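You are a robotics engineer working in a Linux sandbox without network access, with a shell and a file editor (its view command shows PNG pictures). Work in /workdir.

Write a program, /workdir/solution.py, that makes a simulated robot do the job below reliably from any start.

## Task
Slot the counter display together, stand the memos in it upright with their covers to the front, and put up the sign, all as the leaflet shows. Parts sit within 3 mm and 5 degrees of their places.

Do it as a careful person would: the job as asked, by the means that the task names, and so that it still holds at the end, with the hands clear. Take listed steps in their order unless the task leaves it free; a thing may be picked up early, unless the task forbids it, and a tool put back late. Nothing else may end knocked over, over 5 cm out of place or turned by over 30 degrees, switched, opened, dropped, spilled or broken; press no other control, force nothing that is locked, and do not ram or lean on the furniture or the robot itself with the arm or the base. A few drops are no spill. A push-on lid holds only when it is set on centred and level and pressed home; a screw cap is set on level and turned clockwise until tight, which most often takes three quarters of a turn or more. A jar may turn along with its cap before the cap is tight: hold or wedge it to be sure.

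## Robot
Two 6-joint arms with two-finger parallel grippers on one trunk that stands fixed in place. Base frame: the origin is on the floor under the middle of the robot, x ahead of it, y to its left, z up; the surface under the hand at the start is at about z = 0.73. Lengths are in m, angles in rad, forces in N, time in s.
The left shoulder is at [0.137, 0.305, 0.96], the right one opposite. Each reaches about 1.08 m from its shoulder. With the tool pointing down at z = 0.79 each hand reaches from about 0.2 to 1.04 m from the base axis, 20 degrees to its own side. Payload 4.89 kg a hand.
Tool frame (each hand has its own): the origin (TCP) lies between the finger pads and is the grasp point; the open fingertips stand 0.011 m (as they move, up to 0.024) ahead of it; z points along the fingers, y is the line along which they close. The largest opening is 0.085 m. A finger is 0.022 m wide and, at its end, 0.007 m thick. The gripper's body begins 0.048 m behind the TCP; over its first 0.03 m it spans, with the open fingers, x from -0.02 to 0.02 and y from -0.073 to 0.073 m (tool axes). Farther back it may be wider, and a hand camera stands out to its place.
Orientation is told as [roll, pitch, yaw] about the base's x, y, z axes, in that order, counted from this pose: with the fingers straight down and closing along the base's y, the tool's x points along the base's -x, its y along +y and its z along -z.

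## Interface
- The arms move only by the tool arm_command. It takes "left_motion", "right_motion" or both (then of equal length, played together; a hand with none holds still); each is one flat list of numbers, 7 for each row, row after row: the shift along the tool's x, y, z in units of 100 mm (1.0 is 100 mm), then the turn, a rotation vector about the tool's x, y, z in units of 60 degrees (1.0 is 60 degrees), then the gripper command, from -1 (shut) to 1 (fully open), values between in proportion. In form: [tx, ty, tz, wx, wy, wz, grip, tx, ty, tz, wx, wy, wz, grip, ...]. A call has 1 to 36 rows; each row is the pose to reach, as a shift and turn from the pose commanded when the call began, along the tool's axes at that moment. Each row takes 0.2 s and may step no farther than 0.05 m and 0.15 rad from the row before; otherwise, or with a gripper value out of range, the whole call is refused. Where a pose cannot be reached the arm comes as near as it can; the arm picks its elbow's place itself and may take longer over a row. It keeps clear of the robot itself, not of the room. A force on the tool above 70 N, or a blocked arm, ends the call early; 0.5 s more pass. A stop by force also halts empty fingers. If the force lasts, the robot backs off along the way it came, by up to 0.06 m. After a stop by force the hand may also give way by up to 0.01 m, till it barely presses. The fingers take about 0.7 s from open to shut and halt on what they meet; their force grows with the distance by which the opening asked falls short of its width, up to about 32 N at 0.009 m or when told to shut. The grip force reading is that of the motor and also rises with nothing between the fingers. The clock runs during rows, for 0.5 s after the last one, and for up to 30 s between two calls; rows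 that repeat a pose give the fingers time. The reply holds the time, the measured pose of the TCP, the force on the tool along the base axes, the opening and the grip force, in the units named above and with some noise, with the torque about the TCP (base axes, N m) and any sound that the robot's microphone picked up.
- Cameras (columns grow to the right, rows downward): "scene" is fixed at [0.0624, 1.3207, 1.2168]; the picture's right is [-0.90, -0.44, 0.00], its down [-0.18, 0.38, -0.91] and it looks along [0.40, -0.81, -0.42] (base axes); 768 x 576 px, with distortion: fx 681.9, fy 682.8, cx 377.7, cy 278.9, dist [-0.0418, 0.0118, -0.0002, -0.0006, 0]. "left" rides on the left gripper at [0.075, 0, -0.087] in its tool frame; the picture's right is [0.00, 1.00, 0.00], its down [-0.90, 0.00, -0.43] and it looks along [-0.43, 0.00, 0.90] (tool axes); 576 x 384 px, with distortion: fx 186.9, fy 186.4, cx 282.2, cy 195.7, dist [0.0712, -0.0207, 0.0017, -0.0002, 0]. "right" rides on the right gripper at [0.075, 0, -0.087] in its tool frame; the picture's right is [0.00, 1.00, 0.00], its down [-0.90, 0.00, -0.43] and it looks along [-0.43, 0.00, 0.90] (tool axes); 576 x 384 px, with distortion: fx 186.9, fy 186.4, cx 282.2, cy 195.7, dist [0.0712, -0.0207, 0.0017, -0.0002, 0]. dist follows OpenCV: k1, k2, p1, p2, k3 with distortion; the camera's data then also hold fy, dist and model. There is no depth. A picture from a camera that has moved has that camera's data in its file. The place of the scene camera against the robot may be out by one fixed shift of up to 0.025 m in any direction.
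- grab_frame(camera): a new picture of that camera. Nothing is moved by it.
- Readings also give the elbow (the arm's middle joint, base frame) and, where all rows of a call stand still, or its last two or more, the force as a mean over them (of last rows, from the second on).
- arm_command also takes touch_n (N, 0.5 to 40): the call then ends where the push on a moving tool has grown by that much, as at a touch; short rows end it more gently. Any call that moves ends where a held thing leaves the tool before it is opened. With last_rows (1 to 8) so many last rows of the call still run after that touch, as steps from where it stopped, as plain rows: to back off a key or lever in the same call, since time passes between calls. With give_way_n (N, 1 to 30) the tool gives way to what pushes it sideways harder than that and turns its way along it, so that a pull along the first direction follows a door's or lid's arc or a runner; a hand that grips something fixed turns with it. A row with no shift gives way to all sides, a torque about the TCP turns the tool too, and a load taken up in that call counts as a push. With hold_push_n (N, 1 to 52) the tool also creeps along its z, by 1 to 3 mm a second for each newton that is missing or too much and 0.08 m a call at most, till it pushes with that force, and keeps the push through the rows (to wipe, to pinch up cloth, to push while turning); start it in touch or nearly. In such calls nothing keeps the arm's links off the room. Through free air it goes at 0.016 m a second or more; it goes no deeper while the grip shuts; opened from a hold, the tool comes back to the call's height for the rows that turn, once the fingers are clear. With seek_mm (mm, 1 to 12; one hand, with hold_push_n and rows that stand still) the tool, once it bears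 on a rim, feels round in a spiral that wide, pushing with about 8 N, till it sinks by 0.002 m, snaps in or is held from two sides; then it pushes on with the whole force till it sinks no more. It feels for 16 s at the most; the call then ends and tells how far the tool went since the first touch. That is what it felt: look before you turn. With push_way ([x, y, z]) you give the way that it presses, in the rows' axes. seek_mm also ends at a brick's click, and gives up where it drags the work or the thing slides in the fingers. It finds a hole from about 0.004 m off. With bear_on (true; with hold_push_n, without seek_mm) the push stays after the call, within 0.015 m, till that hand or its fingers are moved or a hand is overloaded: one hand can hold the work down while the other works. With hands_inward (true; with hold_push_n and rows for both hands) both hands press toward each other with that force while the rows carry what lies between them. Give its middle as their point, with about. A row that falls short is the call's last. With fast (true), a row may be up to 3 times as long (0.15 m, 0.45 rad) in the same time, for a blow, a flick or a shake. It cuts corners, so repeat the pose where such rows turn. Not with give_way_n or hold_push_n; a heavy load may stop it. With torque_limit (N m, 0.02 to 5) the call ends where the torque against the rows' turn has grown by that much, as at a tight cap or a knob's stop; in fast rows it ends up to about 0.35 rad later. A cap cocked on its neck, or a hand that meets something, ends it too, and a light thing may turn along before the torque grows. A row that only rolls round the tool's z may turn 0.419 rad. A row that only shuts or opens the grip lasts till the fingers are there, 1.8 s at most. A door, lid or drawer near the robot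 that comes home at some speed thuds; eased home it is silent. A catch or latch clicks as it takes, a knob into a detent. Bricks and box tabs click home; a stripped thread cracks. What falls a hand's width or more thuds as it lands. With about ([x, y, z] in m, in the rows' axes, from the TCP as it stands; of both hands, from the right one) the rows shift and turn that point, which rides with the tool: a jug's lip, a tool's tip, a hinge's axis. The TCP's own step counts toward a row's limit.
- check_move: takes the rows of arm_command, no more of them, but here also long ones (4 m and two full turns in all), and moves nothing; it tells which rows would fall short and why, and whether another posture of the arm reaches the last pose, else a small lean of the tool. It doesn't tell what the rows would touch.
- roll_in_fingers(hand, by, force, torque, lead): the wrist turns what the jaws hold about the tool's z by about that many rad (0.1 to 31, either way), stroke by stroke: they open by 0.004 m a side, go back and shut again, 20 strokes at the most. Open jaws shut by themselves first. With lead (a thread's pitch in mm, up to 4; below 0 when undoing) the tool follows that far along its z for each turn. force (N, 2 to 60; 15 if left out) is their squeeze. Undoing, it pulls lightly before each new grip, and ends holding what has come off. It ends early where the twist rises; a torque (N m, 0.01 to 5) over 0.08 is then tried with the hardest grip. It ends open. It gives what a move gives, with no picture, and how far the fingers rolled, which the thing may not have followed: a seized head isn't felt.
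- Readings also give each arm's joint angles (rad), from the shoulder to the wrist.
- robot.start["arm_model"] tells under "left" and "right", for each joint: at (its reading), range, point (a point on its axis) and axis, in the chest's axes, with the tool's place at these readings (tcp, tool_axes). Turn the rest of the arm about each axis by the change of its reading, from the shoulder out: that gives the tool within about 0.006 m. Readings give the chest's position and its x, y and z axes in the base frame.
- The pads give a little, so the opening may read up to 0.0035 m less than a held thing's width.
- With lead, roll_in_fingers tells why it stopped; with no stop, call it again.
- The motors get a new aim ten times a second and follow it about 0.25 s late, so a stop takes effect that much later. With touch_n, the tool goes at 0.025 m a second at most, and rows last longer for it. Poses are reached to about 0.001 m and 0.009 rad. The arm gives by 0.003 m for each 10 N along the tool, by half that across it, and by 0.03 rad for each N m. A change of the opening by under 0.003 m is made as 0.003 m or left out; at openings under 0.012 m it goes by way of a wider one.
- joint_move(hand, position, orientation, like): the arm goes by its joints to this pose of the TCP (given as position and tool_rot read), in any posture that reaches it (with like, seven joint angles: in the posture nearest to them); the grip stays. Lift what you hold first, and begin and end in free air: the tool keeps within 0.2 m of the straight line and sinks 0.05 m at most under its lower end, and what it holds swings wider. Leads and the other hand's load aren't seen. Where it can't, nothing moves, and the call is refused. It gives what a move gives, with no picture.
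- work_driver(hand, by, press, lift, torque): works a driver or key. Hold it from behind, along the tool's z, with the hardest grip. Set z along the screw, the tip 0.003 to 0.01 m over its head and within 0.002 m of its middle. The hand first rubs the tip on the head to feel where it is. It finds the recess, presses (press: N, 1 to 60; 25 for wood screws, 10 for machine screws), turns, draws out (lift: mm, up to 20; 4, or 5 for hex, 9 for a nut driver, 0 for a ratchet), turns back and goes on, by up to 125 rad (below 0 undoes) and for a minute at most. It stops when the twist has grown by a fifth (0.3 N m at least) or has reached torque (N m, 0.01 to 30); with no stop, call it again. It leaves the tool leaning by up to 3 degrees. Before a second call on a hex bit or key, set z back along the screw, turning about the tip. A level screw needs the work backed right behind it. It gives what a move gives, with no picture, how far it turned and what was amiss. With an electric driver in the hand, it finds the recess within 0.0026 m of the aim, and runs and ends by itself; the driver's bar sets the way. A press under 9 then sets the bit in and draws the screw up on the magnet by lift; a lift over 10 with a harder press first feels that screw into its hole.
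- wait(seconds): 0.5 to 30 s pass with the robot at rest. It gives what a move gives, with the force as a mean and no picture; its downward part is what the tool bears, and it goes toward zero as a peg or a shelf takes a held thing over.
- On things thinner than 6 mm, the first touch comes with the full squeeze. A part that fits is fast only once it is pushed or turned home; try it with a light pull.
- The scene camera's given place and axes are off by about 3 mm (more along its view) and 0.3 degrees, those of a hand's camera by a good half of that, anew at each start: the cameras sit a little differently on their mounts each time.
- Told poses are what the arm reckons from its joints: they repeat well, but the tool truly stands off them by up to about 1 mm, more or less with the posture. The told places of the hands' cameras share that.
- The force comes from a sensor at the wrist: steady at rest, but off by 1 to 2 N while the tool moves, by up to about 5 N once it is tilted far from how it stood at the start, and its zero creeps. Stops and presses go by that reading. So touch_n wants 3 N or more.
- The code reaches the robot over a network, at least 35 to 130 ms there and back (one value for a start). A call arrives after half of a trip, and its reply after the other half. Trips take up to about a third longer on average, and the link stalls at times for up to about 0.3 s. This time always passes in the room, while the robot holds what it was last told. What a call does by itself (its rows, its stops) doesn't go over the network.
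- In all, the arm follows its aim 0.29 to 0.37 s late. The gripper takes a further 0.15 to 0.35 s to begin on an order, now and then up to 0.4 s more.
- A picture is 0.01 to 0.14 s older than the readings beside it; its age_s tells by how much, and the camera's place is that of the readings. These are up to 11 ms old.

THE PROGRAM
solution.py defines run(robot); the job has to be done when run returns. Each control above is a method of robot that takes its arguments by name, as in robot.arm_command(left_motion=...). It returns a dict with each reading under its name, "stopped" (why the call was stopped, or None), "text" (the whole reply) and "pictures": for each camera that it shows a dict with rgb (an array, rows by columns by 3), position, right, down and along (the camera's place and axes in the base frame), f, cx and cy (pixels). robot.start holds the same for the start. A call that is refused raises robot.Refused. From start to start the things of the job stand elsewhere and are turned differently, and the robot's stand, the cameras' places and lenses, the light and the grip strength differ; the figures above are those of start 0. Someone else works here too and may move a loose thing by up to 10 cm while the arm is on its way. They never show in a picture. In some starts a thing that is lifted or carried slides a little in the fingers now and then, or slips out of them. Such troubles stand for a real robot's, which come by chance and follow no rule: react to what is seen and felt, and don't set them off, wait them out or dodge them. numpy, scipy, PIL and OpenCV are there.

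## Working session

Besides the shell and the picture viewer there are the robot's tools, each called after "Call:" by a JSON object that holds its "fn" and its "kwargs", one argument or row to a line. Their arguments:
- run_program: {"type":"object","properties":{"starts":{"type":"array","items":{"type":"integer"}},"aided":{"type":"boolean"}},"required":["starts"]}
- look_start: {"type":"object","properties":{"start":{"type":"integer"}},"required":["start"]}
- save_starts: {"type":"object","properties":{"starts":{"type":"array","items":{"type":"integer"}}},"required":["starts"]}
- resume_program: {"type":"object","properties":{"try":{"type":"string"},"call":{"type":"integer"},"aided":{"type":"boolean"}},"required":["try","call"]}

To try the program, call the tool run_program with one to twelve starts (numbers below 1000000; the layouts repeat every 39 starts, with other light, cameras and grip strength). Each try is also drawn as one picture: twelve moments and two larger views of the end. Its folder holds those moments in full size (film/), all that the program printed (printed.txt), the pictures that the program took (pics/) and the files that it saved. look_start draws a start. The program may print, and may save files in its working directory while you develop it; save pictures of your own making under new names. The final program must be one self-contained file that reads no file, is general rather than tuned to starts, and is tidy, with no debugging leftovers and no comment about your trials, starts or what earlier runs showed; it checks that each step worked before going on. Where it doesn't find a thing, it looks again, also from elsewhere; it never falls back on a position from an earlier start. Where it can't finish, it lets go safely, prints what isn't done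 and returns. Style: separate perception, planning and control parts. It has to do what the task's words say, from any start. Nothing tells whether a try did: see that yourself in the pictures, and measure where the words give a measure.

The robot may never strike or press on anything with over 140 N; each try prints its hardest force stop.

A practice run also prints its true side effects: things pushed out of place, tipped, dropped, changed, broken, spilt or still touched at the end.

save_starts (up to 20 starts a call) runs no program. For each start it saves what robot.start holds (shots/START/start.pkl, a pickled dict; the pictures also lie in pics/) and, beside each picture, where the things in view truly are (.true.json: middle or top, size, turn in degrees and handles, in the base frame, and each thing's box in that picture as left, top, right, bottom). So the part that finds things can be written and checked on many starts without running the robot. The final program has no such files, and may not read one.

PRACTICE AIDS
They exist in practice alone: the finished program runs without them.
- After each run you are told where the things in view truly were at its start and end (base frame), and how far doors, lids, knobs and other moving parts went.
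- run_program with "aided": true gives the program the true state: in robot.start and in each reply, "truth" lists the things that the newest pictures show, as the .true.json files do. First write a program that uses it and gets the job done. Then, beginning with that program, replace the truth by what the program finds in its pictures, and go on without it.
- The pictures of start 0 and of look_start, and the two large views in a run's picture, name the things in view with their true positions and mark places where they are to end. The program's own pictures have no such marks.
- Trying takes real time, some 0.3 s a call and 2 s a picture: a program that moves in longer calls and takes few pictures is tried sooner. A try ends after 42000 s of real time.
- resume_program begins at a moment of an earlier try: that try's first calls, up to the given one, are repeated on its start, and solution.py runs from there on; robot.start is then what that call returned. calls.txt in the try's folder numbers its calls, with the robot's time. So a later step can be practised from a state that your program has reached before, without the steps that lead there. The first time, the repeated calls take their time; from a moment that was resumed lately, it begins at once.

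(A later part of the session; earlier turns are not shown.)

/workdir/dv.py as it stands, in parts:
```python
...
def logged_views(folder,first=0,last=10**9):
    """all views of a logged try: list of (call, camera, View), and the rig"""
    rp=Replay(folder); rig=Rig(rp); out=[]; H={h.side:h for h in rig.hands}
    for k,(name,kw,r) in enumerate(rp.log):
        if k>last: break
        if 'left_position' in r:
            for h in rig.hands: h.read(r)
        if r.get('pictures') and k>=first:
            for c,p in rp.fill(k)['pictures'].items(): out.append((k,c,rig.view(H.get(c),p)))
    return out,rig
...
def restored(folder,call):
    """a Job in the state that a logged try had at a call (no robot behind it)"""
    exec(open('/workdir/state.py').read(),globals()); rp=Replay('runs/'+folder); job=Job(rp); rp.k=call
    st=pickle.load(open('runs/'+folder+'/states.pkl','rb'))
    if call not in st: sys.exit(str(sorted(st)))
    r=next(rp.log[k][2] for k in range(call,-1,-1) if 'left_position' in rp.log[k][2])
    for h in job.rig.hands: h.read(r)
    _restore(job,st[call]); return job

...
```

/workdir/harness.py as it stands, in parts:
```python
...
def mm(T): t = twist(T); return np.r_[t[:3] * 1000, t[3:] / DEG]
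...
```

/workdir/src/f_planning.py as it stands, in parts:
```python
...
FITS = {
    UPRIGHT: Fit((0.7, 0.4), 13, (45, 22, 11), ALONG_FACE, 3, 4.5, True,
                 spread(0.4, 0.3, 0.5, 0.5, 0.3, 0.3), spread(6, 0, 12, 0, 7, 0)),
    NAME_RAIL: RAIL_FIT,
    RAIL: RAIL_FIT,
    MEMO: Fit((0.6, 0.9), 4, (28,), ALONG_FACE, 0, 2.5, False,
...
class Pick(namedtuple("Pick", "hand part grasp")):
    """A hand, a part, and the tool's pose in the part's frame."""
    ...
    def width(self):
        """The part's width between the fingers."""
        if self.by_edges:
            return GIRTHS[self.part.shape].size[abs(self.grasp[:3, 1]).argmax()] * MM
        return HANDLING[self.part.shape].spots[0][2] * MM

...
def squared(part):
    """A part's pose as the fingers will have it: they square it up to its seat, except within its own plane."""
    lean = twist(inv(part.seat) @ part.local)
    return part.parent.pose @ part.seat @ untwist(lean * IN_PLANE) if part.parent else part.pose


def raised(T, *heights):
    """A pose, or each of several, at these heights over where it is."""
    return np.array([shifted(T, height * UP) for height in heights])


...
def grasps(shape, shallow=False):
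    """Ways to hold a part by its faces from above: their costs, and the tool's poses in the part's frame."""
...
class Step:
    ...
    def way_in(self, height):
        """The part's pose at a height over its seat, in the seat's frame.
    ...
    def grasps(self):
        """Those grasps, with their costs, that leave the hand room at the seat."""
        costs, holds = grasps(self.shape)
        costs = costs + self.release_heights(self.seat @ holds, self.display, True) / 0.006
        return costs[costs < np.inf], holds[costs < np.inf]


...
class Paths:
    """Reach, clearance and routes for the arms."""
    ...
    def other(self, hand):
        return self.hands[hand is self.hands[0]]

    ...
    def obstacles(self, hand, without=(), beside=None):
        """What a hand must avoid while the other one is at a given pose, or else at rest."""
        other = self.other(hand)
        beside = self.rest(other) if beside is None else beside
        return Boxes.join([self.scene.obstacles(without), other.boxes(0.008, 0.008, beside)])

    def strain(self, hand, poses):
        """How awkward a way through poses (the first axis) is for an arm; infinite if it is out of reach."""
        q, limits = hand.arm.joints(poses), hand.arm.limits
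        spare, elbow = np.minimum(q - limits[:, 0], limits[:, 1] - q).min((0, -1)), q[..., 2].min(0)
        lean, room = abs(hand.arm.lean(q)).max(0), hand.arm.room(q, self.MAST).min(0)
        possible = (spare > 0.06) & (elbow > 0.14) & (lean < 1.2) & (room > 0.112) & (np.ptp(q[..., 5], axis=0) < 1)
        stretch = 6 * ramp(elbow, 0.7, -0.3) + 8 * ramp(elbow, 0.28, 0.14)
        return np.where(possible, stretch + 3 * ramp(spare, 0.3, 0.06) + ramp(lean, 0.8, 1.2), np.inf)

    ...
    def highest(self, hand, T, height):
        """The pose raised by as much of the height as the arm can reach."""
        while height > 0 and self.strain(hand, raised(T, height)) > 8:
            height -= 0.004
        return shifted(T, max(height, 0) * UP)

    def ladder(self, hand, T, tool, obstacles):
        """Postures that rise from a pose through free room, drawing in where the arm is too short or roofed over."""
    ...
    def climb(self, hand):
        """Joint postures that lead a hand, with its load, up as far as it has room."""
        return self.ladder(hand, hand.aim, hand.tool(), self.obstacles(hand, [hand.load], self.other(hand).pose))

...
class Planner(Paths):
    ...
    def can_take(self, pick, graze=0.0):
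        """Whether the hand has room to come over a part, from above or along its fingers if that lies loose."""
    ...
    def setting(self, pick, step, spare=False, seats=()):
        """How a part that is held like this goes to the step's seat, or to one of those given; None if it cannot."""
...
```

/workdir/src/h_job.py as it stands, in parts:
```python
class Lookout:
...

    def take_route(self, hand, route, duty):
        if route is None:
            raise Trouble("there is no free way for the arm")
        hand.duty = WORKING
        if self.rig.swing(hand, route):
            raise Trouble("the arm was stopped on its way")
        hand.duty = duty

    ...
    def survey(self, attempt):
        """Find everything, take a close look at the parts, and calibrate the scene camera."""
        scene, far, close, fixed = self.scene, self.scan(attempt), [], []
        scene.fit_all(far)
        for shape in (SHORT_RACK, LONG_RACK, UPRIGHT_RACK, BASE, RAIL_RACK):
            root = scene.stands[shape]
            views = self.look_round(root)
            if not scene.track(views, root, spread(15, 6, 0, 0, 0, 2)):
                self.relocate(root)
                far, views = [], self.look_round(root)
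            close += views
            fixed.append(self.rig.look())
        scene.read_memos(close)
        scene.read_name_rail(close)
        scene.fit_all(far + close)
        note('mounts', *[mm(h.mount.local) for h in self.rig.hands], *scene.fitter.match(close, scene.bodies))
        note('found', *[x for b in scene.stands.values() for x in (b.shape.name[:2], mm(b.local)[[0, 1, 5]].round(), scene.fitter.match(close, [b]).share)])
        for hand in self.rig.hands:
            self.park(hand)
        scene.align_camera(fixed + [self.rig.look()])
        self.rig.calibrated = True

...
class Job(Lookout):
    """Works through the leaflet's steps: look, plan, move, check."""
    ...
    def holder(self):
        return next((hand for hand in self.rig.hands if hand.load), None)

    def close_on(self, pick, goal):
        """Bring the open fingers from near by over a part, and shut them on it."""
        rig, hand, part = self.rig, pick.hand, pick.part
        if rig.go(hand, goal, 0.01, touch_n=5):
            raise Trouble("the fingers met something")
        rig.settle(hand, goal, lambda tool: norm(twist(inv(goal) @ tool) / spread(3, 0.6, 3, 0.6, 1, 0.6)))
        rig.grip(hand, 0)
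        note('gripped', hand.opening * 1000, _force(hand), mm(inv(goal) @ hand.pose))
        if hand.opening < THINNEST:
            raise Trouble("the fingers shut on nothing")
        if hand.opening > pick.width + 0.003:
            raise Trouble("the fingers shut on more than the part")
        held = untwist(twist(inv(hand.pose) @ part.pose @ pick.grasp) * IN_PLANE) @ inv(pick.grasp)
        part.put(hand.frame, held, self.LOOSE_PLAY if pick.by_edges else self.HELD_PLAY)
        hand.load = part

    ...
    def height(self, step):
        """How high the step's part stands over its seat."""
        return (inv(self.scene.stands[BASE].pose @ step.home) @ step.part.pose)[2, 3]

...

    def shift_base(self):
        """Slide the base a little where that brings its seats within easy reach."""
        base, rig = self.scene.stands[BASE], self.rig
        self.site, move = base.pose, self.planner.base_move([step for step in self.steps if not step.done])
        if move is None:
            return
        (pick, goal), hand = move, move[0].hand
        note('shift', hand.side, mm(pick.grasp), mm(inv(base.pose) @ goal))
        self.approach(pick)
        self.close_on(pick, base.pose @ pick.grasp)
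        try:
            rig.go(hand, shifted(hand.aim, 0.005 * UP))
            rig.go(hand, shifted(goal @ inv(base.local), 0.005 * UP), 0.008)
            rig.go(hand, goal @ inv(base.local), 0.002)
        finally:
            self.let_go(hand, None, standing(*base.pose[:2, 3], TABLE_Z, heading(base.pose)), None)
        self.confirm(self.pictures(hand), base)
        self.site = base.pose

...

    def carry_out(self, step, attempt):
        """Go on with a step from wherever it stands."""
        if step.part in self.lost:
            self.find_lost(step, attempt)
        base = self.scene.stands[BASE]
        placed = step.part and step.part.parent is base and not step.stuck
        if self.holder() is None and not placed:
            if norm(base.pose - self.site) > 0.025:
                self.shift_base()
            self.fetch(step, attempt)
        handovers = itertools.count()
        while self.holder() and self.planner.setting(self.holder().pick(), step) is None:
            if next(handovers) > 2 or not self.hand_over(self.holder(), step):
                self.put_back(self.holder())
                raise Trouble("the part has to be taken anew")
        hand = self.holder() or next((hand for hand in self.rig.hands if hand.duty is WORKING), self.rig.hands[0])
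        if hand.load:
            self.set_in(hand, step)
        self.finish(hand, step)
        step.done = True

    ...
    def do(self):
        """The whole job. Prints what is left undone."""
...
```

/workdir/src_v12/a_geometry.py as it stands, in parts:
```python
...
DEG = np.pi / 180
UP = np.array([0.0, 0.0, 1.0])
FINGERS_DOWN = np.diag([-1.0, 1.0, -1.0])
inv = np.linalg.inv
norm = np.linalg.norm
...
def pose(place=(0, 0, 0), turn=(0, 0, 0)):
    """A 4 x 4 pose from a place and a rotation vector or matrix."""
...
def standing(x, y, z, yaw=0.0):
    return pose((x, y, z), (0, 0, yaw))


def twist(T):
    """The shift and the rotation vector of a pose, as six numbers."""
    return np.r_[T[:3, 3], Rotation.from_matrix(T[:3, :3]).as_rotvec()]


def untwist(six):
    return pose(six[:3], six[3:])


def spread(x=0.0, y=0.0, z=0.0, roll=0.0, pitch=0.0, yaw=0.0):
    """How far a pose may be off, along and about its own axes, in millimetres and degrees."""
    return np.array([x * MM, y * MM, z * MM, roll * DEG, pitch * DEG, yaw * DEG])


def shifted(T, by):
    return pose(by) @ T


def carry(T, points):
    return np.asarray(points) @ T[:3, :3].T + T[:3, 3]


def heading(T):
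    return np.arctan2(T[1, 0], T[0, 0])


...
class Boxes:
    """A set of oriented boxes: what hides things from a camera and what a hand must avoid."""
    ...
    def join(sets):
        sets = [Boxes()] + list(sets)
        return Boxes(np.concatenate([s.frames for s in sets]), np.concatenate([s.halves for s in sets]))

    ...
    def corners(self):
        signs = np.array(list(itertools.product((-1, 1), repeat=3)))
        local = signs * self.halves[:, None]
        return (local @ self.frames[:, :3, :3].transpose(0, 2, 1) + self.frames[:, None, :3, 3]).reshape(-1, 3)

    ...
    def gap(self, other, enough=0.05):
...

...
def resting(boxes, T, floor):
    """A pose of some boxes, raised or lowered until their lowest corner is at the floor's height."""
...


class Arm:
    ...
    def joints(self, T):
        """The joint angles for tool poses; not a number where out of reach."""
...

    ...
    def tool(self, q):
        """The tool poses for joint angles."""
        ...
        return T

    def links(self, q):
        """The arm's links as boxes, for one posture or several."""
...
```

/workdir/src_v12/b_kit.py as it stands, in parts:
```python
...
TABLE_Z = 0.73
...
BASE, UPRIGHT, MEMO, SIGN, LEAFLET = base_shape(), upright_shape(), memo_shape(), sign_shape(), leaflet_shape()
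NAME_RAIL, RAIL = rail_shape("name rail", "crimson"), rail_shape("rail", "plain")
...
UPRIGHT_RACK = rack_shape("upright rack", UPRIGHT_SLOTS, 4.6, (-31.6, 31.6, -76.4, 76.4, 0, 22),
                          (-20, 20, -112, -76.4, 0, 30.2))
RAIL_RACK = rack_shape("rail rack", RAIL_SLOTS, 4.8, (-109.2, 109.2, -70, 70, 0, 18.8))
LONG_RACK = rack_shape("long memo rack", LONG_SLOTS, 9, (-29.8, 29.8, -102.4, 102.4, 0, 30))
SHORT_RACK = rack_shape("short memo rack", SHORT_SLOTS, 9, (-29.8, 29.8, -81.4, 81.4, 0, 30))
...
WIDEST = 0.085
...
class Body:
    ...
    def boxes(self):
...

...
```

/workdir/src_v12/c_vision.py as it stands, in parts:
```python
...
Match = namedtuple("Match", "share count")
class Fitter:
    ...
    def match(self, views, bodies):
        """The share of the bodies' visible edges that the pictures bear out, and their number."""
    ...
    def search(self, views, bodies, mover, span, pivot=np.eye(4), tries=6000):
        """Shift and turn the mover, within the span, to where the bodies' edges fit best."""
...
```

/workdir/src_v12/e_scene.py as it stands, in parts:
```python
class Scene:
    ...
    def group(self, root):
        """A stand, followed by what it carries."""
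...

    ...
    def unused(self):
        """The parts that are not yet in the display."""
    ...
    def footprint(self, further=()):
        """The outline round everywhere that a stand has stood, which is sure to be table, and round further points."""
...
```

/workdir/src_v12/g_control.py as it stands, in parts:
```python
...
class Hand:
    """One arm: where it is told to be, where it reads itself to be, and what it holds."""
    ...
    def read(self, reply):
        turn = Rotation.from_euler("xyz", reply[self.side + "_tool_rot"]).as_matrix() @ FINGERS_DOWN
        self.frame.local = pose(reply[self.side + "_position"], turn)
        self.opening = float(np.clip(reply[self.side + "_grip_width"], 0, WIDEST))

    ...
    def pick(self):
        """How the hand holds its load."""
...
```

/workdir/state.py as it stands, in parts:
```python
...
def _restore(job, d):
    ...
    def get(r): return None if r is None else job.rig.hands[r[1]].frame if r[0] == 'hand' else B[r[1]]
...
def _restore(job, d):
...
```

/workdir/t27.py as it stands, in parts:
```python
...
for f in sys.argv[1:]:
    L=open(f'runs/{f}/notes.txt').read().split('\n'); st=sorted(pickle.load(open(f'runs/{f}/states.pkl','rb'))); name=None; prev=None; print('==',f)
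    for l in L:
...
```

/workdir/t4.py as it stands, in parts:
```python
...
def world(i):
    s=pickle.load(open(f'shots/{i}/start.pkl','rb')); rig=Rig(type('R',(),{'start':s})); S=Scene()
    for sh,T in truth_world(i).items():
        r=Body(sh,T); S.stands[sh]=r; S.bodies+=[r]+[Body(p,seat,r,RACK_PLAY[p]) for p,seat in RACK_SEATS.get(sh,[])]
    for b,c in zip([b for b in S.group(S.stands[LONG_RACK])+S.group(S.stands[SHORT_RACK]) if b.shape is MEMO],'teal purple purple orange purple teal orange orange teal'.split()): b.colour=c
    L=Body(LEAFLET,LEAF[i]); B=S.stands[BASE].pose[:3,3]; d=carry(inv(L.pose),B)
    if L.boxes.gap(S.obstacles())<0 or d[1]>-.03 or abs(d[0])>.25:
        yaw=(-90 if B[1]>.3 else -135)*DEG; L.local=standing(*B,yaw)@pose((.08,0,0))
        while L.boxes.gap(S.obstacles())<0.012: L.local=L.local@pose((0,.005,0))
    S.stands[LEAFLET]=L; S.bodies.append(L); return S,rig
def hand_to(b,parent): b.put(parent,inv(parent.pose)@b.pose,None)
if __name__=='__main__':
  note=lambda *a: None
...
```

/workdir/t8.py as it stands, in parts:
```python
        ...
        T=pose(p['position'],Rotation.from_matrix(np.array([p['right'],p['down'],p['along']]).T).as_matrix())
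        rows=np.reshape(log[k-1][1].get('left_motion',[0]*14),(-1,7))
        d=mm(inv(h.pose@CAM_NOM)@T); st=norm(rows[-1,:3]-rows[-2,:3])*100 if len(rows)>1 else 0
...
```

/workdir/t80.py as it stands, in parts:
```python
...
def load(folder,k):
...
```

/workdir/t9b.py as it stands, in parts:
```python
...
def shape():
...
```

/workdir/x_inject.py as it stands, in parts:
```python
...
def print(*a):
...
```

```bash
cd /workdir && python3 - <<'E'
import pickle,glob
L={}
for f in sorted(glob.glob('runs/0[23]*_start*/states.pkl')):
    n=int(f.split('start')[1].split('/')[0]); st=pickle.load(open(f,'rb'))
    ks=[k for k in sorted(st) if st[k]['calibrated'] and len(st[k]['stands'])==6 and not any(s[0] for s in st[k]['steps'])]
    if ks and f[5:8] not in('027','028') and (n!=368): L[n%39]=(f.split('/')[1],ks[0])
print(len(L),sorted(set(range(39))-set(L))); pickle.dump(L,open('layouts.pkl','wb'))
E
tail -1 runs/031_start397/notes.txt; python3 - <<'E'
import pickle
log=pickle.load(open('/workdir/runs/031_start397/log.pkl','rb'))
print(log[200][0],{k:v for k,v in log[200][2].items() if k not in('text',)})
E
```

```text
37 [17, 36]
[780] real 1517.76 cpu 102.67
grab_frame {'stopped': None, 'taken': '', 'truth': [{'name': 'display base', 'centre': [0.827, -0.062, 0.766], 'size': [0.328, 0.089, 0.072], 'yaw': -134.0, 'tilt': 0, 'foot_top_z': [0.73, 0.802]}, {'name': 'slotted upright', 'centre': [0.919, 0.032, 0.787], 'size': [0.004, 0.073, 0.106], 'yaw': -135.0, 'tilt': 0, 'foot_top_z': [0.734, 0.84]}, {'name': 'slotted upright', 'centre': [0.858, -0.031, 0.787], 'size': [0.004, 0.073, 0.106], 'yaw': -134.0, 'tilt': 0, 'foot_top_z': [0.734, 0.84]}, {'name': 'slotted upright', 'centre': [0.733, -0.155, 0.86], 'size': [0.004, 0.073, 0.106], 'yaw': -134.0, 'tilt': 2, 'foot_top_z':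 [0.806, 0.914]}, {'name': 'slotted upright', 'centre': [0.796, -0.094, 0.787], 'size': [0.004, 0.073, 0.106], 'yaw': -134.0, 'tilt': 0, 'foot_top_z': [0.734, 0.84]}, {'name': 'name rail', 'centre': [0.979, 0.16, 0.756], 'size': [0.288, 0.004, 0.04], 'yaw': -68.0, 'tilt': 0, 'foot_top_z': [0.736, 0.776]}, {'name': 'slotted rail', 'centre': [1.013, 0.173, 0.756], 'size': [0.288, 0.004, 0.04], 'yaw': -68.0, 'tilt': 0, 'foot_top_z': [0.736, 0.776]}, {'name': 'slotted rail', 'centre': [1.046, 0.186, 0.756], 'size': [0.288, 0.004, 0.04], 'yaw': -68.0, 'tilt': 0, 'foot_top_z': [0.736, 0.776]}, {'name': 'slotted rail', 'centre': [1.079, 0.2, 0.756], 'size': [0.288, 0.004, 0.04], 'yaw': -68.0, 'tilt': 0, 'foot_top_z': [0.736, 0.776]}, {'name': 'pocket memo', 'centre': [0.587, -0.175, 0.799], 'size': [0.081, 0.008, 0.127], 'yaw': -123.0, 'tilt': 0, 'foot_top_z': [0.736, 0.863]}, {'name': 'pocket memo', 'centre': [0.386, -0.242, 0.799], 'size': [0.081, 0.008, 0.127], 'yaw': -128.0, 'tilt': 0, 'foot_top_z': [0.736, 0.863]}, {'name': 'pocket memo', 'centre': [0.517, -0.129, 0.799], 'size': [0.081, 0.008, 0.127], 'yaw': -123.0, 'tilt': 0, 'foot_top_z': [0.736, 0.863]}, {'name': 'pocket memo', 'centre': [0.452, -0.295, 0.799], 'size': [0.081, 0.008, 0.127], 'yaw': -128.0, 'tilt': 0, 'foot_top_z': [0.736, 0.863]}, {'name': 'pocket memo', 'centre': [0.482, -0.106, 0.799], 'size': [0.081, 0.008, 0.127], 'yaw': -123.0, 'tilt': 0, 'foot_top_z': [0.736, 0.863]}, {'name': 'pocket memo', 'centre': [0.622, -0.198, 0.799], 'size': [0.081, 0.008, 0.127], 'yaw': -123.0, 'tilt': 0, 'foot_top_z': [0.736, 0.863]}, {'name': 'pocket memo', 'centre': [0.419, -0.269, 0.799], 'size': [0.081, 0.008, 0.127], 'yaw': -128.0, 'tilt': 0, 'foot_top_z': [0.736, 0.863]}], 'pictures': {'scene': {'position': array([1.031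 , 0.8437, 1.1215]), 'right': array([-0.9539,  0.3001,  0.    ]), 'down': array([ 0.0926,  0.2944, -0.9512]), 'along': array([-0.2854, -0.9074, -0.3086]), 'f': 710.5, 'cx': 377.7, 'cy': 278.9, 'fy': 711.3, 'dist': array([-0.0418,  0.0118, -0.0002, -0.0006,  0.    ]), 'model': 'radial', 'age_s': 0.101}}}
```

```bash
cd /workdir && cat > dry.py <<'E'
"""dry.py first last [jitter] : the real control flow on a kinematic stand-in robot, perception stubbed. seed%39 = layout"""
from t4 import *
import dv, io, contextlib, traceback
dv.note=lambda *a: None
exec(open('state.py').read(), dv.__dict__)
LAY=pickle.load(open('layouts.pkl','rb'))
dv.View=lambda *a: None; dv.align_hand_camera=lambda *a: None
def layout(i):
    if i not in LAY: return world(i)[0], pickle.load(open(f'shots/{i}/start.pkl','rb'))
    f,k=LAY[i]; start=pickle.load(open(f'runs/{f}/log.pkl','rb'))[0][2]
    job=Job(type('R',(),{'start':start})); dv._restore(job,pickle.load(open(f'runs/{f}/states.pkl','rb'))[k]); return job.scene,start
def bulk(S,root): return Boxes.join(b.boxes for b in S.group(root))
def room(S,root): return bulk(S,root).gap(S.obstacles(S.group(root)))
def jitter(S,rng,k):
    roots=list(S.stands.values()); c=np.mean([r.pose[:3,3] for r in roots],0)
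    G=pose(c+np.r_[rng.uniform(-.015,.015,2)*k,0],(0,0,rng.uniform(-2,2)*DEG*k))@pose(-c)
    for r in roots: r.local=G@r.local
    for r in roots:
        old,g=r.local,min(room(S,r),.015)
        for _ in range(20):
            r.local=old@standing(*rng.uniform(-.015,.015,2)*k,0,rng.uniform(-10,10)*DEG*k*(r.shape is not LEAFLET))
            if room(S,r)>=g: break
        else: r.local=old
class Fake:
    class Refused(Exception): pass
    def __init__(s,start,out):
        s.start=dict(start); s.start['pictures']={'left':None,'right':None}; s.width={'left':0,'right':0}; s.out=out; s.calls=0; s.rows=0
        H=[Hand(x,start) for x in s.width]; s.T={h.side:h.pose for h in H}; s.open={h.side:h.opening for h in H}
    def arm_command(s,**kw):
        side='left' if 'left_motion' in kw else 'right'; job=s.job; hand=job.rig.hands[side=='right']; s.calls+=1
        rows=np.reshape(kw[side+'_motion'],(-1,7)); Ts=np.array([s.T[side]@untwist(np.r_[r[:3]*.1,r[3:6]*60*DEG]) for r in rows]); reply={'stopped':None}; s.rows+=len(rows)
        for A,B in zip([s.T[side],*Ts],Ts):
            d=twist(inv(A)@B)
            if norm(d[:3])>.05 or norm(d[3:])>.15: raise s.Refused('step')
        q=hand.arm.joints(Ts); bad=~((q>hand.arm.limits[:,0])&(q<hand.arm.limits[:,1])).all(1)
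        where='/'.join(f.name for f in traceback.extract_stack()[-7:-2] if f.name not in('go','swing','take_route','<lambda>','insist'))
        if bad.any(): Ts=Ts[:bad.argmax()]; reply['out of reach']=1; s.out.append('SHORT:'+where)
        elif q[:,2].min()<.1: s.out.append('STRETCH%.2f:'%q[:,2].min()+where)
        st=job.step; base=job.scene.stands.get(BASE)
        if 'touch_n' in kw and hand.load and st and len(Ts) and Ts[-1][2,3]<s.T[side][2,3]:
            at=(inv(base.pose@st.home)@Ts@hand.load.local)[:,:3,3]; hit=(at[:,2]<0)&(norm(at[:,:2],axis=1)<.01)
            if hit.any(): Ts=Ts[:hit.argmax()+1]; reply['stopped']='touch'
        w=(rows[-1,6]+1)/2*WIDEST
        if w>s.width[side]: s.width[side]=0
        s.open[side]=max(w,s.width[side])
        if len(Ts):
            if job.scene.bodies and 'press' not in where:
                skip=[hand.load,st and st.part]+([base] if 'shift_base' in where else [])
                if hand.load is base: skip+=job.scene.group(base)
                ob=Boxes.join([job.scene.obstacles(skip),Paths.TABLE]); o=job.rig.other(hand).boxes(0,0)
                for name,g in (('grip',hand.tool(False).at(Ts).gap(Boxes.join([ob,o]))),('arm',hand.arm.links(hand.arm.joints(Ts)).gap(Boxes.join([ob,o]))+.002),
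                               ('load',1 if 'touch_n' in kw or not hand.load or 'settle' in where or 'close_on' in where or 'take' in where or 'shift_base' in where else hand.load.shape.boxes.at(Ts@hand.load.local).gap(ob))):
                    if g<-.002: s.out.append('HIT-%s%.0f:%s(%s)'%(name,g*1000,where,st and st.name))
            s.T[side]=Ts[-1]
            job.moved(hand,where)
        for x in s.T:
            reply[x+'_position']=s.T[x][:3,3]; reply[x+'_tool_rot']=Rotation.from_matrix(s.T[x][:3,:3]@FINGERS_DOWN).as_euler('xyz'); reply[x+'_grip_width']=s.open[x]
        return reply
class Dry(Job):
    P_SLIP,P_MOVE,P_DROP,P_BLOCK=0.04,0.5,0.0,0.03
    def __init__(s,seed,k):
        s.rng=rng=np.random.default_rng(seed); W,start=layout(seed%39); jitter(W,rng,k); s.out=[]; s.step=None; s.strains=[]
        robot=Fake(start,s.out); super().__init__(robot); robot.job=s; S=s.scene; s.away={}; s.lying={}
        s.move_at=rng.integers(0,8) if rng.random()<s.P_MOVE else -1
        s.rig.look=lambda *a,**k: None
        def discover(views,enough):
            if len(views)<8 and rng.random()<.2: return False
            S.bodies[:]=W.bodies; S.stands.update(W.stands); return True
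        def find_again(views,root): root.local=s.away.pop(root,root.local); return True
        def locate(views,part,span,pivot=np.eye(4),others=(),floor=-np.inf):
            if part in s.lying: return .7 if part.parent is None else .1
            if part.parent in [h.frame for h in s.rig.hands]:
                fresh,part.fresh=getattr(part,'fresh',0),0
                if fresh or (rng.random()<s.P_SLIP and s.height(s.step)>s.step.entry+.02):
                    d=spread(.7,0,.7,0,.4,0)*rng.normal(size=6) if fresh and rng.random()>s.P_SLIP else spread(2,0,0,0,3,0)*rng.normal(size=6)-spread(0,0,6)*rng.random()
                    P=pose(inv(part.local)[:3,3]); part.local=part.local@P@untwist(d)@inv(P)
            elif part.parent is S.stands[BASE]:
                h=s.height(s.step); part.local=s.step.home
                if FITS[part.shape].snug and rng.random()<.5: part.local=shifted(s.step.home,max(h,.0015*rng.random())*UP)
            elif getattr(part,'was_in',None) is not part.parent: return .1
            return .7
        def find_fallen(views,part,dropped,floors):
            part.parent=None; part.local=s.lying.get(part,dropped); return .7*(part in s.lying)
        S.discover,S.find_again,S.locate,S.find_fallen=discover,find_again,locate,find_fallen
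        S.track=lambda views,root,*a: root not in s.away
        S.out_of_place=lambda views: [(r,.1) for r in s.away]
        S.fitter.match=lambda *a: Match(.7,500)
        for n in ('fit','fit_all','read_memos','read_name_rail','align_camera'): setattr(S,n,lambda *a: None)
    def moved(s,hand,where):
        S,rng,part=s.scene,s.rng,hand.load
        if part and part.shape is not BASE and s.rig.robot.width[hand.side] and ('take' in where.split('/') or 'move' in where) and 'close_on' not in where and rng.random()<s.P_DROP:
            s.rig.robot.width[hand.side]=s.rig.robot.open[hand.side]=0; part.was_in=part.origin[0]
            if 'take' in where.split('/'): s.out.append('(slipped back)'); return
            T=part.pose; at=np.array([part.origin[0].pose,S.stands[BASE].pose][rng.integers(2)][:2,3]); table=S.footprint()
            for n in range(2000):
                L=resting(part.shape.boxes,standing(*(at+rng.normal(size=2)*.12),0,rng.uniform(0,7))@pose(turn=rng.choice((-90,90))*DEG*X)@pose(-part.shape.middle),TABLE_Z)
                if part.shape.boxes.at(L).gap(S.obstacles([part]))>.002 and cv2.pointPolygonTest(table,carry(L,part.shape.middle)[:2].tolist(),True)>0: break
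            s.lying[part]=L; s.out.append('(dropped %s gap %.0f)'%(part.shape.name,1000*part.shape.boxes.at(L).gap(S.obstacles([part]))))
    def close_on(s,pick,goal):
        s.rig.robot.width[pick.hand.side]=0
        grip=s.rig.grip
        def shut(hand,o): s.rig.robot.width[hand.side]=pick.width; grip(hand,o)
        s.rig.grip=shut
        try: super().close_on(pick,goal)
        finally: del s.rig.grip
        pick.part.fresh=1; s.lying.pop(pick.part,None)
    def lay_down(s,hand):
        part=hand.load; super().lay_down(hand); s.out.append('(laid down)'); T=s.lost[part]
        s.lying[part]=resting(part.shape.boxes,T if abs(T[2,1])>.9 else standing(*T[:2,3],0,heading(T))@pose(turn=90*DEG*X),TABLE_Z)
    def drag(s,part):
        super().drag(part); s.out.append('(drag %d)'%(part in s.lost)); s.lying[part]=part.local
    def insert(s,hand,step,early):
        s.strains.append((float(s.planner.strain(hand,raised(s.scene.stands[BASE].pose@step.home@hand.pick().grasp,early,step.entry+.008))),step.name))
        return s.rng.random()>s.P_BLOCK and super().insert(hand,step,early)
    def hand_over(s,*a,**k):
        r=super().hand_over(*a,**k); s.out.append('>' if r else 'x>'); return r
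    def carry_out(s,step,attempt):
        s.step=step; S,rng=s.scene,s.rng
        if not attempt and s.steps.index(step)==s.move_at:
            root=S.stands[rng.choice([BASE,BASE,BASE,RAIL_RACK,UPRIGHT_RACK,LONG_RACK,SHORT_RACK])]; old=root.local; table=S.footprint()
            for _ in range(200):
                a,d=rng.uniform(0,7),rng.uniform(.04,.1); root.local=shifted(old,(d*np.cos(a),d*np.sin(a),0))@standing(0,0,0,rng.uniform(-10,10)*DEG)
                if room(S,root)>.01 and min(cv2.pointPolygonTest(table,p,True) for p in root.boxes.corners()[:,:2].tolist())>-.04 and min(bulk(S,root).gap(h.boxes(0,0)) for h in s.rig.hands)>.01:
                    s.away[root]=root.local; s.out.append('(%s moved %.0f,%.0f at %s)'%(root.shape.name,1000*d*np.cos(a),1000*d*np.sin(a),step.name)); break
            root.local=old
        super().carry_out(step,attempt)
    def insist(s,name,action):
        def logged(attempt):
            try: action(attempt)
            except Trouble as e: s.out.append('[%s: %s @%s]'%(name,e,'/'.join(f.name for f in traceback.extract_tb(e.__traceback__)[2:] if f.name not in('take_route','move','carry_out')))); raise
            except ValueError as e: s.out.append('[%s: VALUE %s @%s]'%(name,e,'/'.join(f.name for f in traceback.extract_tb(e.__traceback__)[2:]))); raise
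        return super().insist(name,logged)
def one(seed,k):
    job=Dry(seed,k); t=time.time()
    with contextlib.redirect_stdout(io.StringIO()):
        try: job.do()
        except Exception: job.out.append('CRASH '+traceback.format_exc()[-500:])
    left=[s.name for s in job.steps if not s.done]
    ev=[x if n==1 else '%s*%d'%(x,n) for x,n in ((x,len(list(g))) for x,g in itertools.groupby(job.out))]
    print(seed,'L%d'%(seed%39),'FAIL '+left[0] if left else 'ok','%.0fs'%(time.time()-t),'calls',job.rig.robot.calls,'strain %.1f %s'%max(job.strains,default=(0,'')),*ev,flush=True)
    return job
if __name__=='__main__':
    for name,v in (a.split('=') for a in sys.argv[4:]): setattr(Dry,name,float(v))
    for seed in range(int(sys.argv[1]),int(sys.argv[2])): one(seed,float(sys.argv[3]))
E
export OMP_NUM_THREADS=1; ulimit -v 1800000; timeout 500 python3 dry.py 6 9 1
```

```text
6 L6 FAIL upright 1 0s calls 4 strain 0.0  CRASH line 136, in one
    try: job.do()
         ~~~~~~^^
  File "/workdir/src/h_job.py", line 666, in do
    if self.insist("survey", self.survey):
       ~~~~~~~~~~~^^^^^^^^^^^^^^^^^^^^^^^
  File "/workdir/dry.py", line 132, in insist
    return super().insist(name,logged)
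           ~~~~~~~~~~~~~~^^^^^^^^^^^^^
  File "/workdir/src/h_job.py", line 631, in insist
    note('STATE', _keep(self))
                  ~~~~~^^^^^^
  File "<string>", line 30, in _keep
NameError: name '_ROBOT' is not defined

7 L7 FAIL upright 1 0s calls 4 strain 0.0  CRASH line 136, in one
    try: job.do()
         ~~~~~~^^
  File "/workdir/src/h_job.py", line 666, in do
    if self.insist("survey", self.survey):
       ~~~~~~~~~~~^^^^^^^^^^^^^^^^^^^^^^^
  File "/workdir/dry.py", line 132, in insist
    return super().insist(name,logged)
           ~~~~~~~~~~~~~~^^^^^^^^^^^^^
  File "/workdir/src/h_job.py", line 631, in insist
    note('STATE', _keep(self))
                  ~~~~~^^^^^^
  File "<string>", line 30, in _keep
NameError: name '_ROBOT' is not defined

8 L8 FAIL upright 1 0s calls 4 strain 0.0  CRASH line 136, in one
    try: job.do()
         ~~~~~~^^
  File "/workdir/src/h_job.py", line 666, in do
    if self.insist("survey", self.survey):
       ~~~~~~~~~~~^^^^^^^^^^^^^^^^^^^^^^^
  File "/workdir/dry.py", line 132, in insist
    return super().insist(name,logged)
           ~~~~~~~~~~~~~~^^^^^^^^^^^^^
  File "/workdir/src/h_job.py", line 631, in insist
    note('STATE', _keep(self))
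                  ~~~~~^^^^^^
  File "<string>", line 30, in _keep
NameError: name '_ROBOT' is not defined
```

```bash
cd /workdir && sed -i "s/^dv.View=lambda/dv._keep=lambda *a: ''; dv._force=lambda *a: 0; dv.View=lambda/" dry.py; export OMP_NUM_THREADS=1; ulimit -v 1800000; timeout 500 python3 dry.py 6 9 1
```

```text
6 L6 FAIL sign 469s calls 323 strain 0.5 purple memo of row 3 (base moved 62,-63 at rail 2) [rail 2: the base has been moved @fetch/take/approach/watch] [sign: no hand can bring the part to its seat @fetch]*10
7 L7 ok 29s calls 330 strain 3.8 name rail (rail rack moved 1,-49 at upright 2) [upright 2: the rail rack has been moved @fetch/take/approach/watch]
```

```bash
cd /workdir && grep -H "moved" runs/*/printed.txt | cut -c1-150; grep -H "moved" runs/0[12]*/notes.txt 2>/dev/null | cut -c1-150 | head -20
```

```text
runs/013_start157/printed.txt:rail 2: the rail rack has been moved
runs/013_start159/printed.txt:name rail: the base has been moved
runs/013_start160/printed.txt:upright 1: the base has been moved
runs/015_start157/printed.txt:rail 3: the rail rack has been moved
runs/016_start196/printed.txt:Refused: row 1 steps farther than a row can; nothing moved
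runs/016_start210/printed.txt:base: the base has been moved
runs/016_start215/printed.txt:Refused: row 1 steps farther than a row can; nothing moved
runs/022_start282/printed.txt:base: the base has been moved
runs/022_start295/printed.txt:upright 1: the short memo rack has been moved
runs/024_start10/printed.txt:upright 2: the upright rack has been moved
runs/024_start124/printed.txt:orange memo of row 2: the short memo rack has been moved
runs/024_start25/printed.txt:upright 2: the upright rack has been moved
runs/025_start318/printed.txt:upright 1: the upright rack has been moved
runs/026_start368/printed.txt:base: the base has been moved
runs/013_start157/notes.txt:[504] TROUBLE rail 2 the rail rack has been moved
runs/013_start159/notes.txt:[319] TROUBLE name rail the base has been moved
runs/013_start160/notes.txt:[370] TROUBLE upright 1 the base has been moved
runs/015_start157/notes.txt:[479] TROUBLE rail 3 the rail rack has been moved
runs/016_start196/notes.txt:Refused: row 1 steps farther than a row can; nothing moved
runs/016_start210/notes.txt:[55] TROUBLE base the base has been moved
runs/016_start215/notes.txt:Refused: row 1 steps farther than a row can; nothing moved
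runs/022_start282/notes.txt:[58] TROUBLE base the base has been moved
runs/022_start295/notes.txt:[69] TROUBLE upright 1 the short memo rack has been moved
runs/024_start10/notes.txt:[148] TROUBLE upright 2 the upright rack has been moved
runs/024_start124/notes.txt:[960] TROUBLE orange memo of row 2 the short memo rack has been moved
runs/024_start25/notes.txt:[172] TROUBLE upright 2 the upright rack has been moved
runs/025_start318/notes.txt:[85] TROUBLE upright 1 the upright rack has been moved
runs/026_start368/notes.txt:[62] TROUBLE base the base has been moved
```

```bash
cd /workdir && python3 - <<'E'
s=open('dry.py').read()
s=s.replace("s.move_at=rng.integers(0,8) if","s.move_at=rng.choice([0,0,0,1,2]) if")
open('dry.py','w').write(s)
E
mkdir -p dry; export OMP_NUM_THREADS=1; ulimit -v 1400000; (nohup python3 dry.py 39 117 1 > dry/a1.txt 2>&1 &); (nohup python3 dry.py 117 195 1 > dry/a2.txt 2>&1 &); sleep 570; cat dry/a1.txt dry/a2.txt | cut -c1-330
```

```text
39 L0 ok 13s calls 346 strain 0.0 upright 4 (base moved -41,72 at upright 2) [upright 2: the base has been moved @fetch/take/approach/watch]
40 L1 ok 30s calls 363 strain 2.1 sign (rail rack moved -9,-85 at upright 3) [upright 3: the rail rack has been moved @fetch/take/approach/watch]
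41 L2 ok 15s calls 348 strain 0.0 upright 4
42 L3 ok 25s calls 323 strain 0.3 orange memo of row 1 (short memo rack moved 35,-38 at upright 1) [upright 1: the short memo rack has been moved @fetch/take/approach/watch]
43 L4 ok 17s calls 350 strain 0.0 upright 4
44 L5 ok 31s calls 344 strain 0.0 upright 4 (base moved -29,76 at upright 1) [upright 1: the base has been moved @fetch/take/approach/watch]
45 L6 ok 23s calls 359 strain 1.7 sign (upright rack moved 22,41 at upright 1) [upright 1: the upright rack has been moved @fetch/take/approach/confirm]
46 L7 FAIL rail 2 23s calls 167 strain 0.1 upright 1 >*2 [rail 2: no hand can bring the part to its seat @fetch]*10
47 L8 ok 16s calls 341 strain 0.0 upright 4 (rail rack moved -2,-67 at upright 1) [upright 1: the rail rack has been moved @fetch/take/approach/watch]
48 L9 ok 23s calls 336 strain 1.8 upright 1
49 L10 ok 15s calls 348 strain 0.0 upright 4
50 L11 ok 16s calls 357 strain 0.0 upright 4 (upright rack moved -46,-43 at upright 3) [upright 3: the upright rack has been moved @fetch/take/approach/confirm]
51 L12 ok 24s calls 343 strain 0.9 rail 3
52 L13 ok 28s calls 344 strain 2.1 teal memo of row 3
53 L14 ok 24s calls 338 strain 2.0 rail 3
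54 L15 ok 35s calls 356 strain 2.1 sign
55 L16 ok 28s calls 366 strain 1.0 sign
56 L17 ok 23s calls 338 strain 0.3 sign
57 L18 ok 21s calls 340 strain 0.2 rail 3
58 L19 ok 26s calls 339 strain 0.7 rail 3 (upright rack moved -42,-4 at upright 1) [upright 1: the upright rack has been moved @fetch/take/approach/confirm]
59 L20 ok 14s calls 346 strain 0.0 upright 4 (short memo rack moved 46,16 at upright 2) [upright 2: the short memo rack has been moved @fetch/take/approach/watch]
60 L21 ok 25s calls 323 strain 0.0 upright 4
61 L22 ok 15s calls 352 strain 0.0 upright 4
62 L23 ok 15s calls 369 strain 0.0 upright 4 (base moved 57,33 at upright 1) [upright 1: the base has been moved @fetch/take/approach/watch]
63 L24 ok 30s calls 362 strain 0.5 name rail (base moved 72,8 at upright 3) [upright 3: the base has been moved @fetch/take/approach/watch]
117 L0 ok 15s calls 371 strain 0.0 upright 4 (base moved -55,57 at upright 2) [upright 2: the base has been moved @fetch/take/approach/watch]
118 L1 ok 29s calls 362 strain 2.4 sign
119 L2 ok 17s calls 380 strain 0.0 upright 4 (upright rack moved 32,43 at upright 1) [upright 1: the upright rack has been moved @fetch/take/approach/confirm]
120 L3 ok 35s calls 346 strain 0.7 teal memo of row 3 (base moved 76,-2 at upright 1) [upright 1: the base has been moved @fetch/take/approach/watch]
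121 L4 ok 16s calls 358 strain 0.0 upright 4 (long memo rack moved 33,-25 at upright 3) [upright 3: the long memo rack has been moved @fetch/take/approach/watch]
122 L5 ok 32s calls 357 strain 0.4 purple memo of row 1
123 L6 ok 22s calls 340 strain 2.1 sign (rail rack moved 36,-88 at upright 1) [upright 1: the rail rack has been moved @fetch/take/approach/watch]
124 L7 ok 34s calls 356 strain 1.5 orange memo of row 3 (base moved 65,10 at upright 3) [upright 3: the base has been moved @fetch/take/approach/watch]
125 L8 ok 15s calls 342 strain 0.0 upright 4 (base moved 49,1 at upright 2) [upright 2: the base has been moved @fetch/take/approach/watch]
126 L9 ok 27s calls 333 strain 1.2 name rail
127 L10 ok 15s calls 334 strain 0.0 upright 4
128 L11 ok 15s calls 360 strain 0.0 upright 4 (base moved -19,46 at upright 2) [upright 2: the base has been moved @fetch/take/approach/watch]
129 L12 ok 25s calls 344 strain 1.6 rail 3
130 L13 ok 23s calls 336 strain 2.1 teal memo of row 3 (upright rack moved 51,28 at upright 1) [upright 1: the upright rack has been moved @fetch/take/approach/confirm]
131 L14 ok 26s calls 382 strain 0.4 orange memo of row 1 (upright rack moved 58,50 at upright 1) [upright 1: the upright rack has been moved @fetch/take/approach/confirm]
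132 L15 ok 34s calls 360 strain 2.1 sign
133 L16 ok 28s calls 351 strain 1.5 sign
134 L17 FAIL upright 3 41s calls 157 strain 0.0 upright 2 (rail rack moved 18,-36 at upright 2) [upright 2: the rail rack has been moved @fetch/take/approach/watch] SHORT:carry_out/carry_out/set_in/hover [upright 3: the arm has fallen short of its aim @set_in/hover/go/follow] HIT-load-5:bring/travel/move(upright 3) SHORT:carry_o
135 L18 ok 28s calls 343 strain 0.0 orange memo of row 3 (base moved -35,65 at upright 1) [upright 1: the base has been moved @fetch/take/approach/watch]
136 L19 ok 24s calls 323 strain 0.9 orange memo of row 1
137 L20 ok 15s calls 350 strain 0.0 upright 4
138 L21 ok 24s calls 322 strain 0.0 upright 4
139 L22 ok 15s calls 354 strain 0.0 upright 4
```

```bash
cd /workdir && sleep 575; cat dry/a1.txt dry/a2.txt | wc -l
```

```text
112
```

```bash
cd /workdir && sleep 575; cat dry/a1.txt dry/a2.txt | wc -l; cat > drysum.py <<'E'
import sys,re,collections
L=[l for f in sys.argv[1:] for l in open(f) if re.match(r'\d+ L',l)]
print(len(L),'runs; failed',sum('FAIL' in l for l in L),'strain>6:',[(l.split()[0],re.search(r'strain (\S+)',l)[1]) for l in L if float(re.search(r'strain (\S+)',l)[1])>6])
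for l in L:
    r=re.sub(r'\[[^\]]*has been moved[^\]]*\]|\[[^\]]*does not go in[^\]]*\]','',l)
    if 'FAIL' in r or '[' in r or 'HIT' in r or 'SHORT' in r or 'STRETCH' in r: print(re.sub(r'carry_out/|calls \d+ ','',r.strip())[:420])
E
python3 drysum.py dry/a1.txt dry/a2.txt
```

```text
156
156 runs; failed 3 strain>6: []
46 L7 FAIL rail 2 23s strain 0.1 upright 1 >*2 [rail 2: no hand can bring the part to its seat @fetch]*10
93 L15 FAIL purple memo of row 3 41s strain 1.8 purple memo of row 2 [purple memo of row 3: there is no free way for the arm @set_in/bring/travel]*10
134 L17 FAIL upright 3 41s strain 0.0 upright 2 (rail rack moved 18,-36 at upright 2)  SHORT:set_in/hover [upright 3: the arm has fallen short of its aim @set_in/hover/go/follow] HIT-load-5:bring/travel/move(upright 3) SHORT:set_in/hover [upright 3: the arm has fallen short of its aim @set_in/hover/go/follow] HIT-load-5:bring/travel/move(upright 3) SHORT:set_in/hover [upright 3: the arm has fallen short of its aim @s
```

```bash
cd /workdir && diff -rq src src_v12; cat > t81.py <<'E'
from dry import *
for seed in (93,134):
    Job.TRIES=1 if seed==93 else 2
    Job.clear_away=lambda s,a: None
    job=one(seed,1); P=job.planner; h=job.holder(); step=job.step; part=h.load; base=job.scene.stands[BASE]
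    print(h.side,'grasp',mm(h.pick().grasp),'base',mm(base.pose))
    s=P.setting(h.pick(),step); seat=base.pose@s.seat; g0=seat@inv(part.local); top=max(b.boxes.corners()[:,2].max() for b in job.scene.group(base))
    g=P.highest(h,g0,top+0.025-seat[2,3]); print('wanted',top+0.025-seat[2,3],'got',g[2,3]-g0[2,3],'entry',step.entry)
    print(np.array([float(P.strain(h,raised(g0,x))) for x in np.arange(0,.13,.008)]))
    print('way in',P.strain(h,(seat@step.way_in(step.entry+.006)@inv(part.local))[None]),h.arm.joints(seat@step.way_in(step.entry+.006)@inv(part.local)), h.arm.joints(raised(g0,step.entry+.008)))
    tool,obs=h.tool(),P.obstacles(h,[part],P.other(h).pose); down=P.ladder(h,g,tool,obs); print('down',len(down),'gap',tool.at(g).gap(obs),'up',len(P.climb(h)))
E
export OMP_NUM_THREADS=1; ulimit -v 1400000; python3 t81.py | cut -c1-400 &
cat > t82.py <<'E'
from dry import *
Job.TRIES=1; Job.clear_away=lambda s,a: None
job=one(46,1); P=job.planner; S=job.scene; step=job.step
print({k.name:mm(b.pose)[[0,1,5]].round() for k,b in S.stands.items()})
W=layout(7)[0]; print({k.name:mm(b.pose)[[0,1,5]].round() for k,b in W.stands.items()})
for part in [b for b in S.unused() if b.shape is RAIL]:
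    c,H=grasps(RAIL,True)
    for h in job.rig.hands:
        e=P.strain(h,raised(squared(part)@H,0,P.LIFT)); ks=np.nonzero(e<np.inf)[0]
        print(mm(part.pose)[:2],h.side,len(ks),e.min(),sum(P.can_take(Pick(h,part,H[k])) for k in ks))
E
python3 t82.py | cut -c1-400; wait
```

```text
46 L7 FAIL rail 2 26s calls 156 strain 0.1 upright 1 >*2 [rail 2: no hand can bring the part to its seat @fetch]
{'rail rack': array([1059.,  164.,  -77.]), 'long memo rack': array([ 568., -169., -124.]), 'short memo rack': array([ 448., -302., -129.]), 'upright rack': array([737.,  48., -65.]), 'base': array([ 825.,  -73., -143.]), 'leaflet': array([ 828., -221., -140.])}
{'rail rack': array([1030.,  181.,  -68.]), 'long memo rack': array([ 552., -151., -123.]), 'short memo rack': array([ 435., -281., -128.]), 'upright rack': array([732.,  74., -69.]), 'base': array([ 827.,  -62., -134.]), 'leaflet': array([ 819., -213., -139.])}
[1078.01  168.61] left 0 inf 0
[1078.01  168.61] right 0 inf 0
[1112.39  176.11] left 0 inf 0
[1112.39  176.11] right 0 inf 0
93 L15 FAIL purple memo of row 3 36s calls 333 strain 1.8 purple memo of row 2 [purple memo of row 3: there is no free way for the arm @set_in/bring/travel]
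right grasp [  0.55  -0.   126.12 173.03  -0.    49.61] base [862.78  49.14 730.     0.     0.    54.37]
wanted 0.15200000000000002 got 0.07199999999999984 entry 0.04
[ 1.55  1.64  1.73  1.84  1.96  2.09  2.35  2.87  4.26  7.16 10.81   inf   inf   inf   inf   inf   inf]
way in 2.2318775709064504 [0.38 1.2  0.33 2.01 1.28 2.64] [[0.38 1.2  0.33 2.01 1.28 2.64]]
down 3 gap 0.006999999999999937 up 31
134 L17 FAIL upright 3 43s calls 104 strain 0.0 upright 2 (rail rack moved 18,-36 at upright 2) [upright 2: the rail rack has been moved @fetch/take/approach/watch] SHORT:carry_out/carry_out/set_in/hover [upright 3: the arm has fallen short of its aim @set_in/hover/go/follow] HIT-load-5:bring/travel/move(upright 3) SHORT:carry_out/carry_out/set_in/hover [upright 3: the arm has fallen short of its 
left grasp [  25.37    0.    102.51 -179.62    0.     11.65] base [ 847.93 -146.89  730.      0.      0.     72.57]
wanted 0.13100000000000012 got 0.06300000000000006 entry 0.068
[ 1.82  1.9   1.99  2.1   2.25  2.64  3.09  4.82  7.3  10.36   inf   inf   inf   inf   inf   inf   inf]
way in inf [0.45  nan  nan  nan 1.59 0.14] [[0.45 1.27 0.16 1.56 1.59 0.14]]
down 31 gap -0.004999999999999935 up 31
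```

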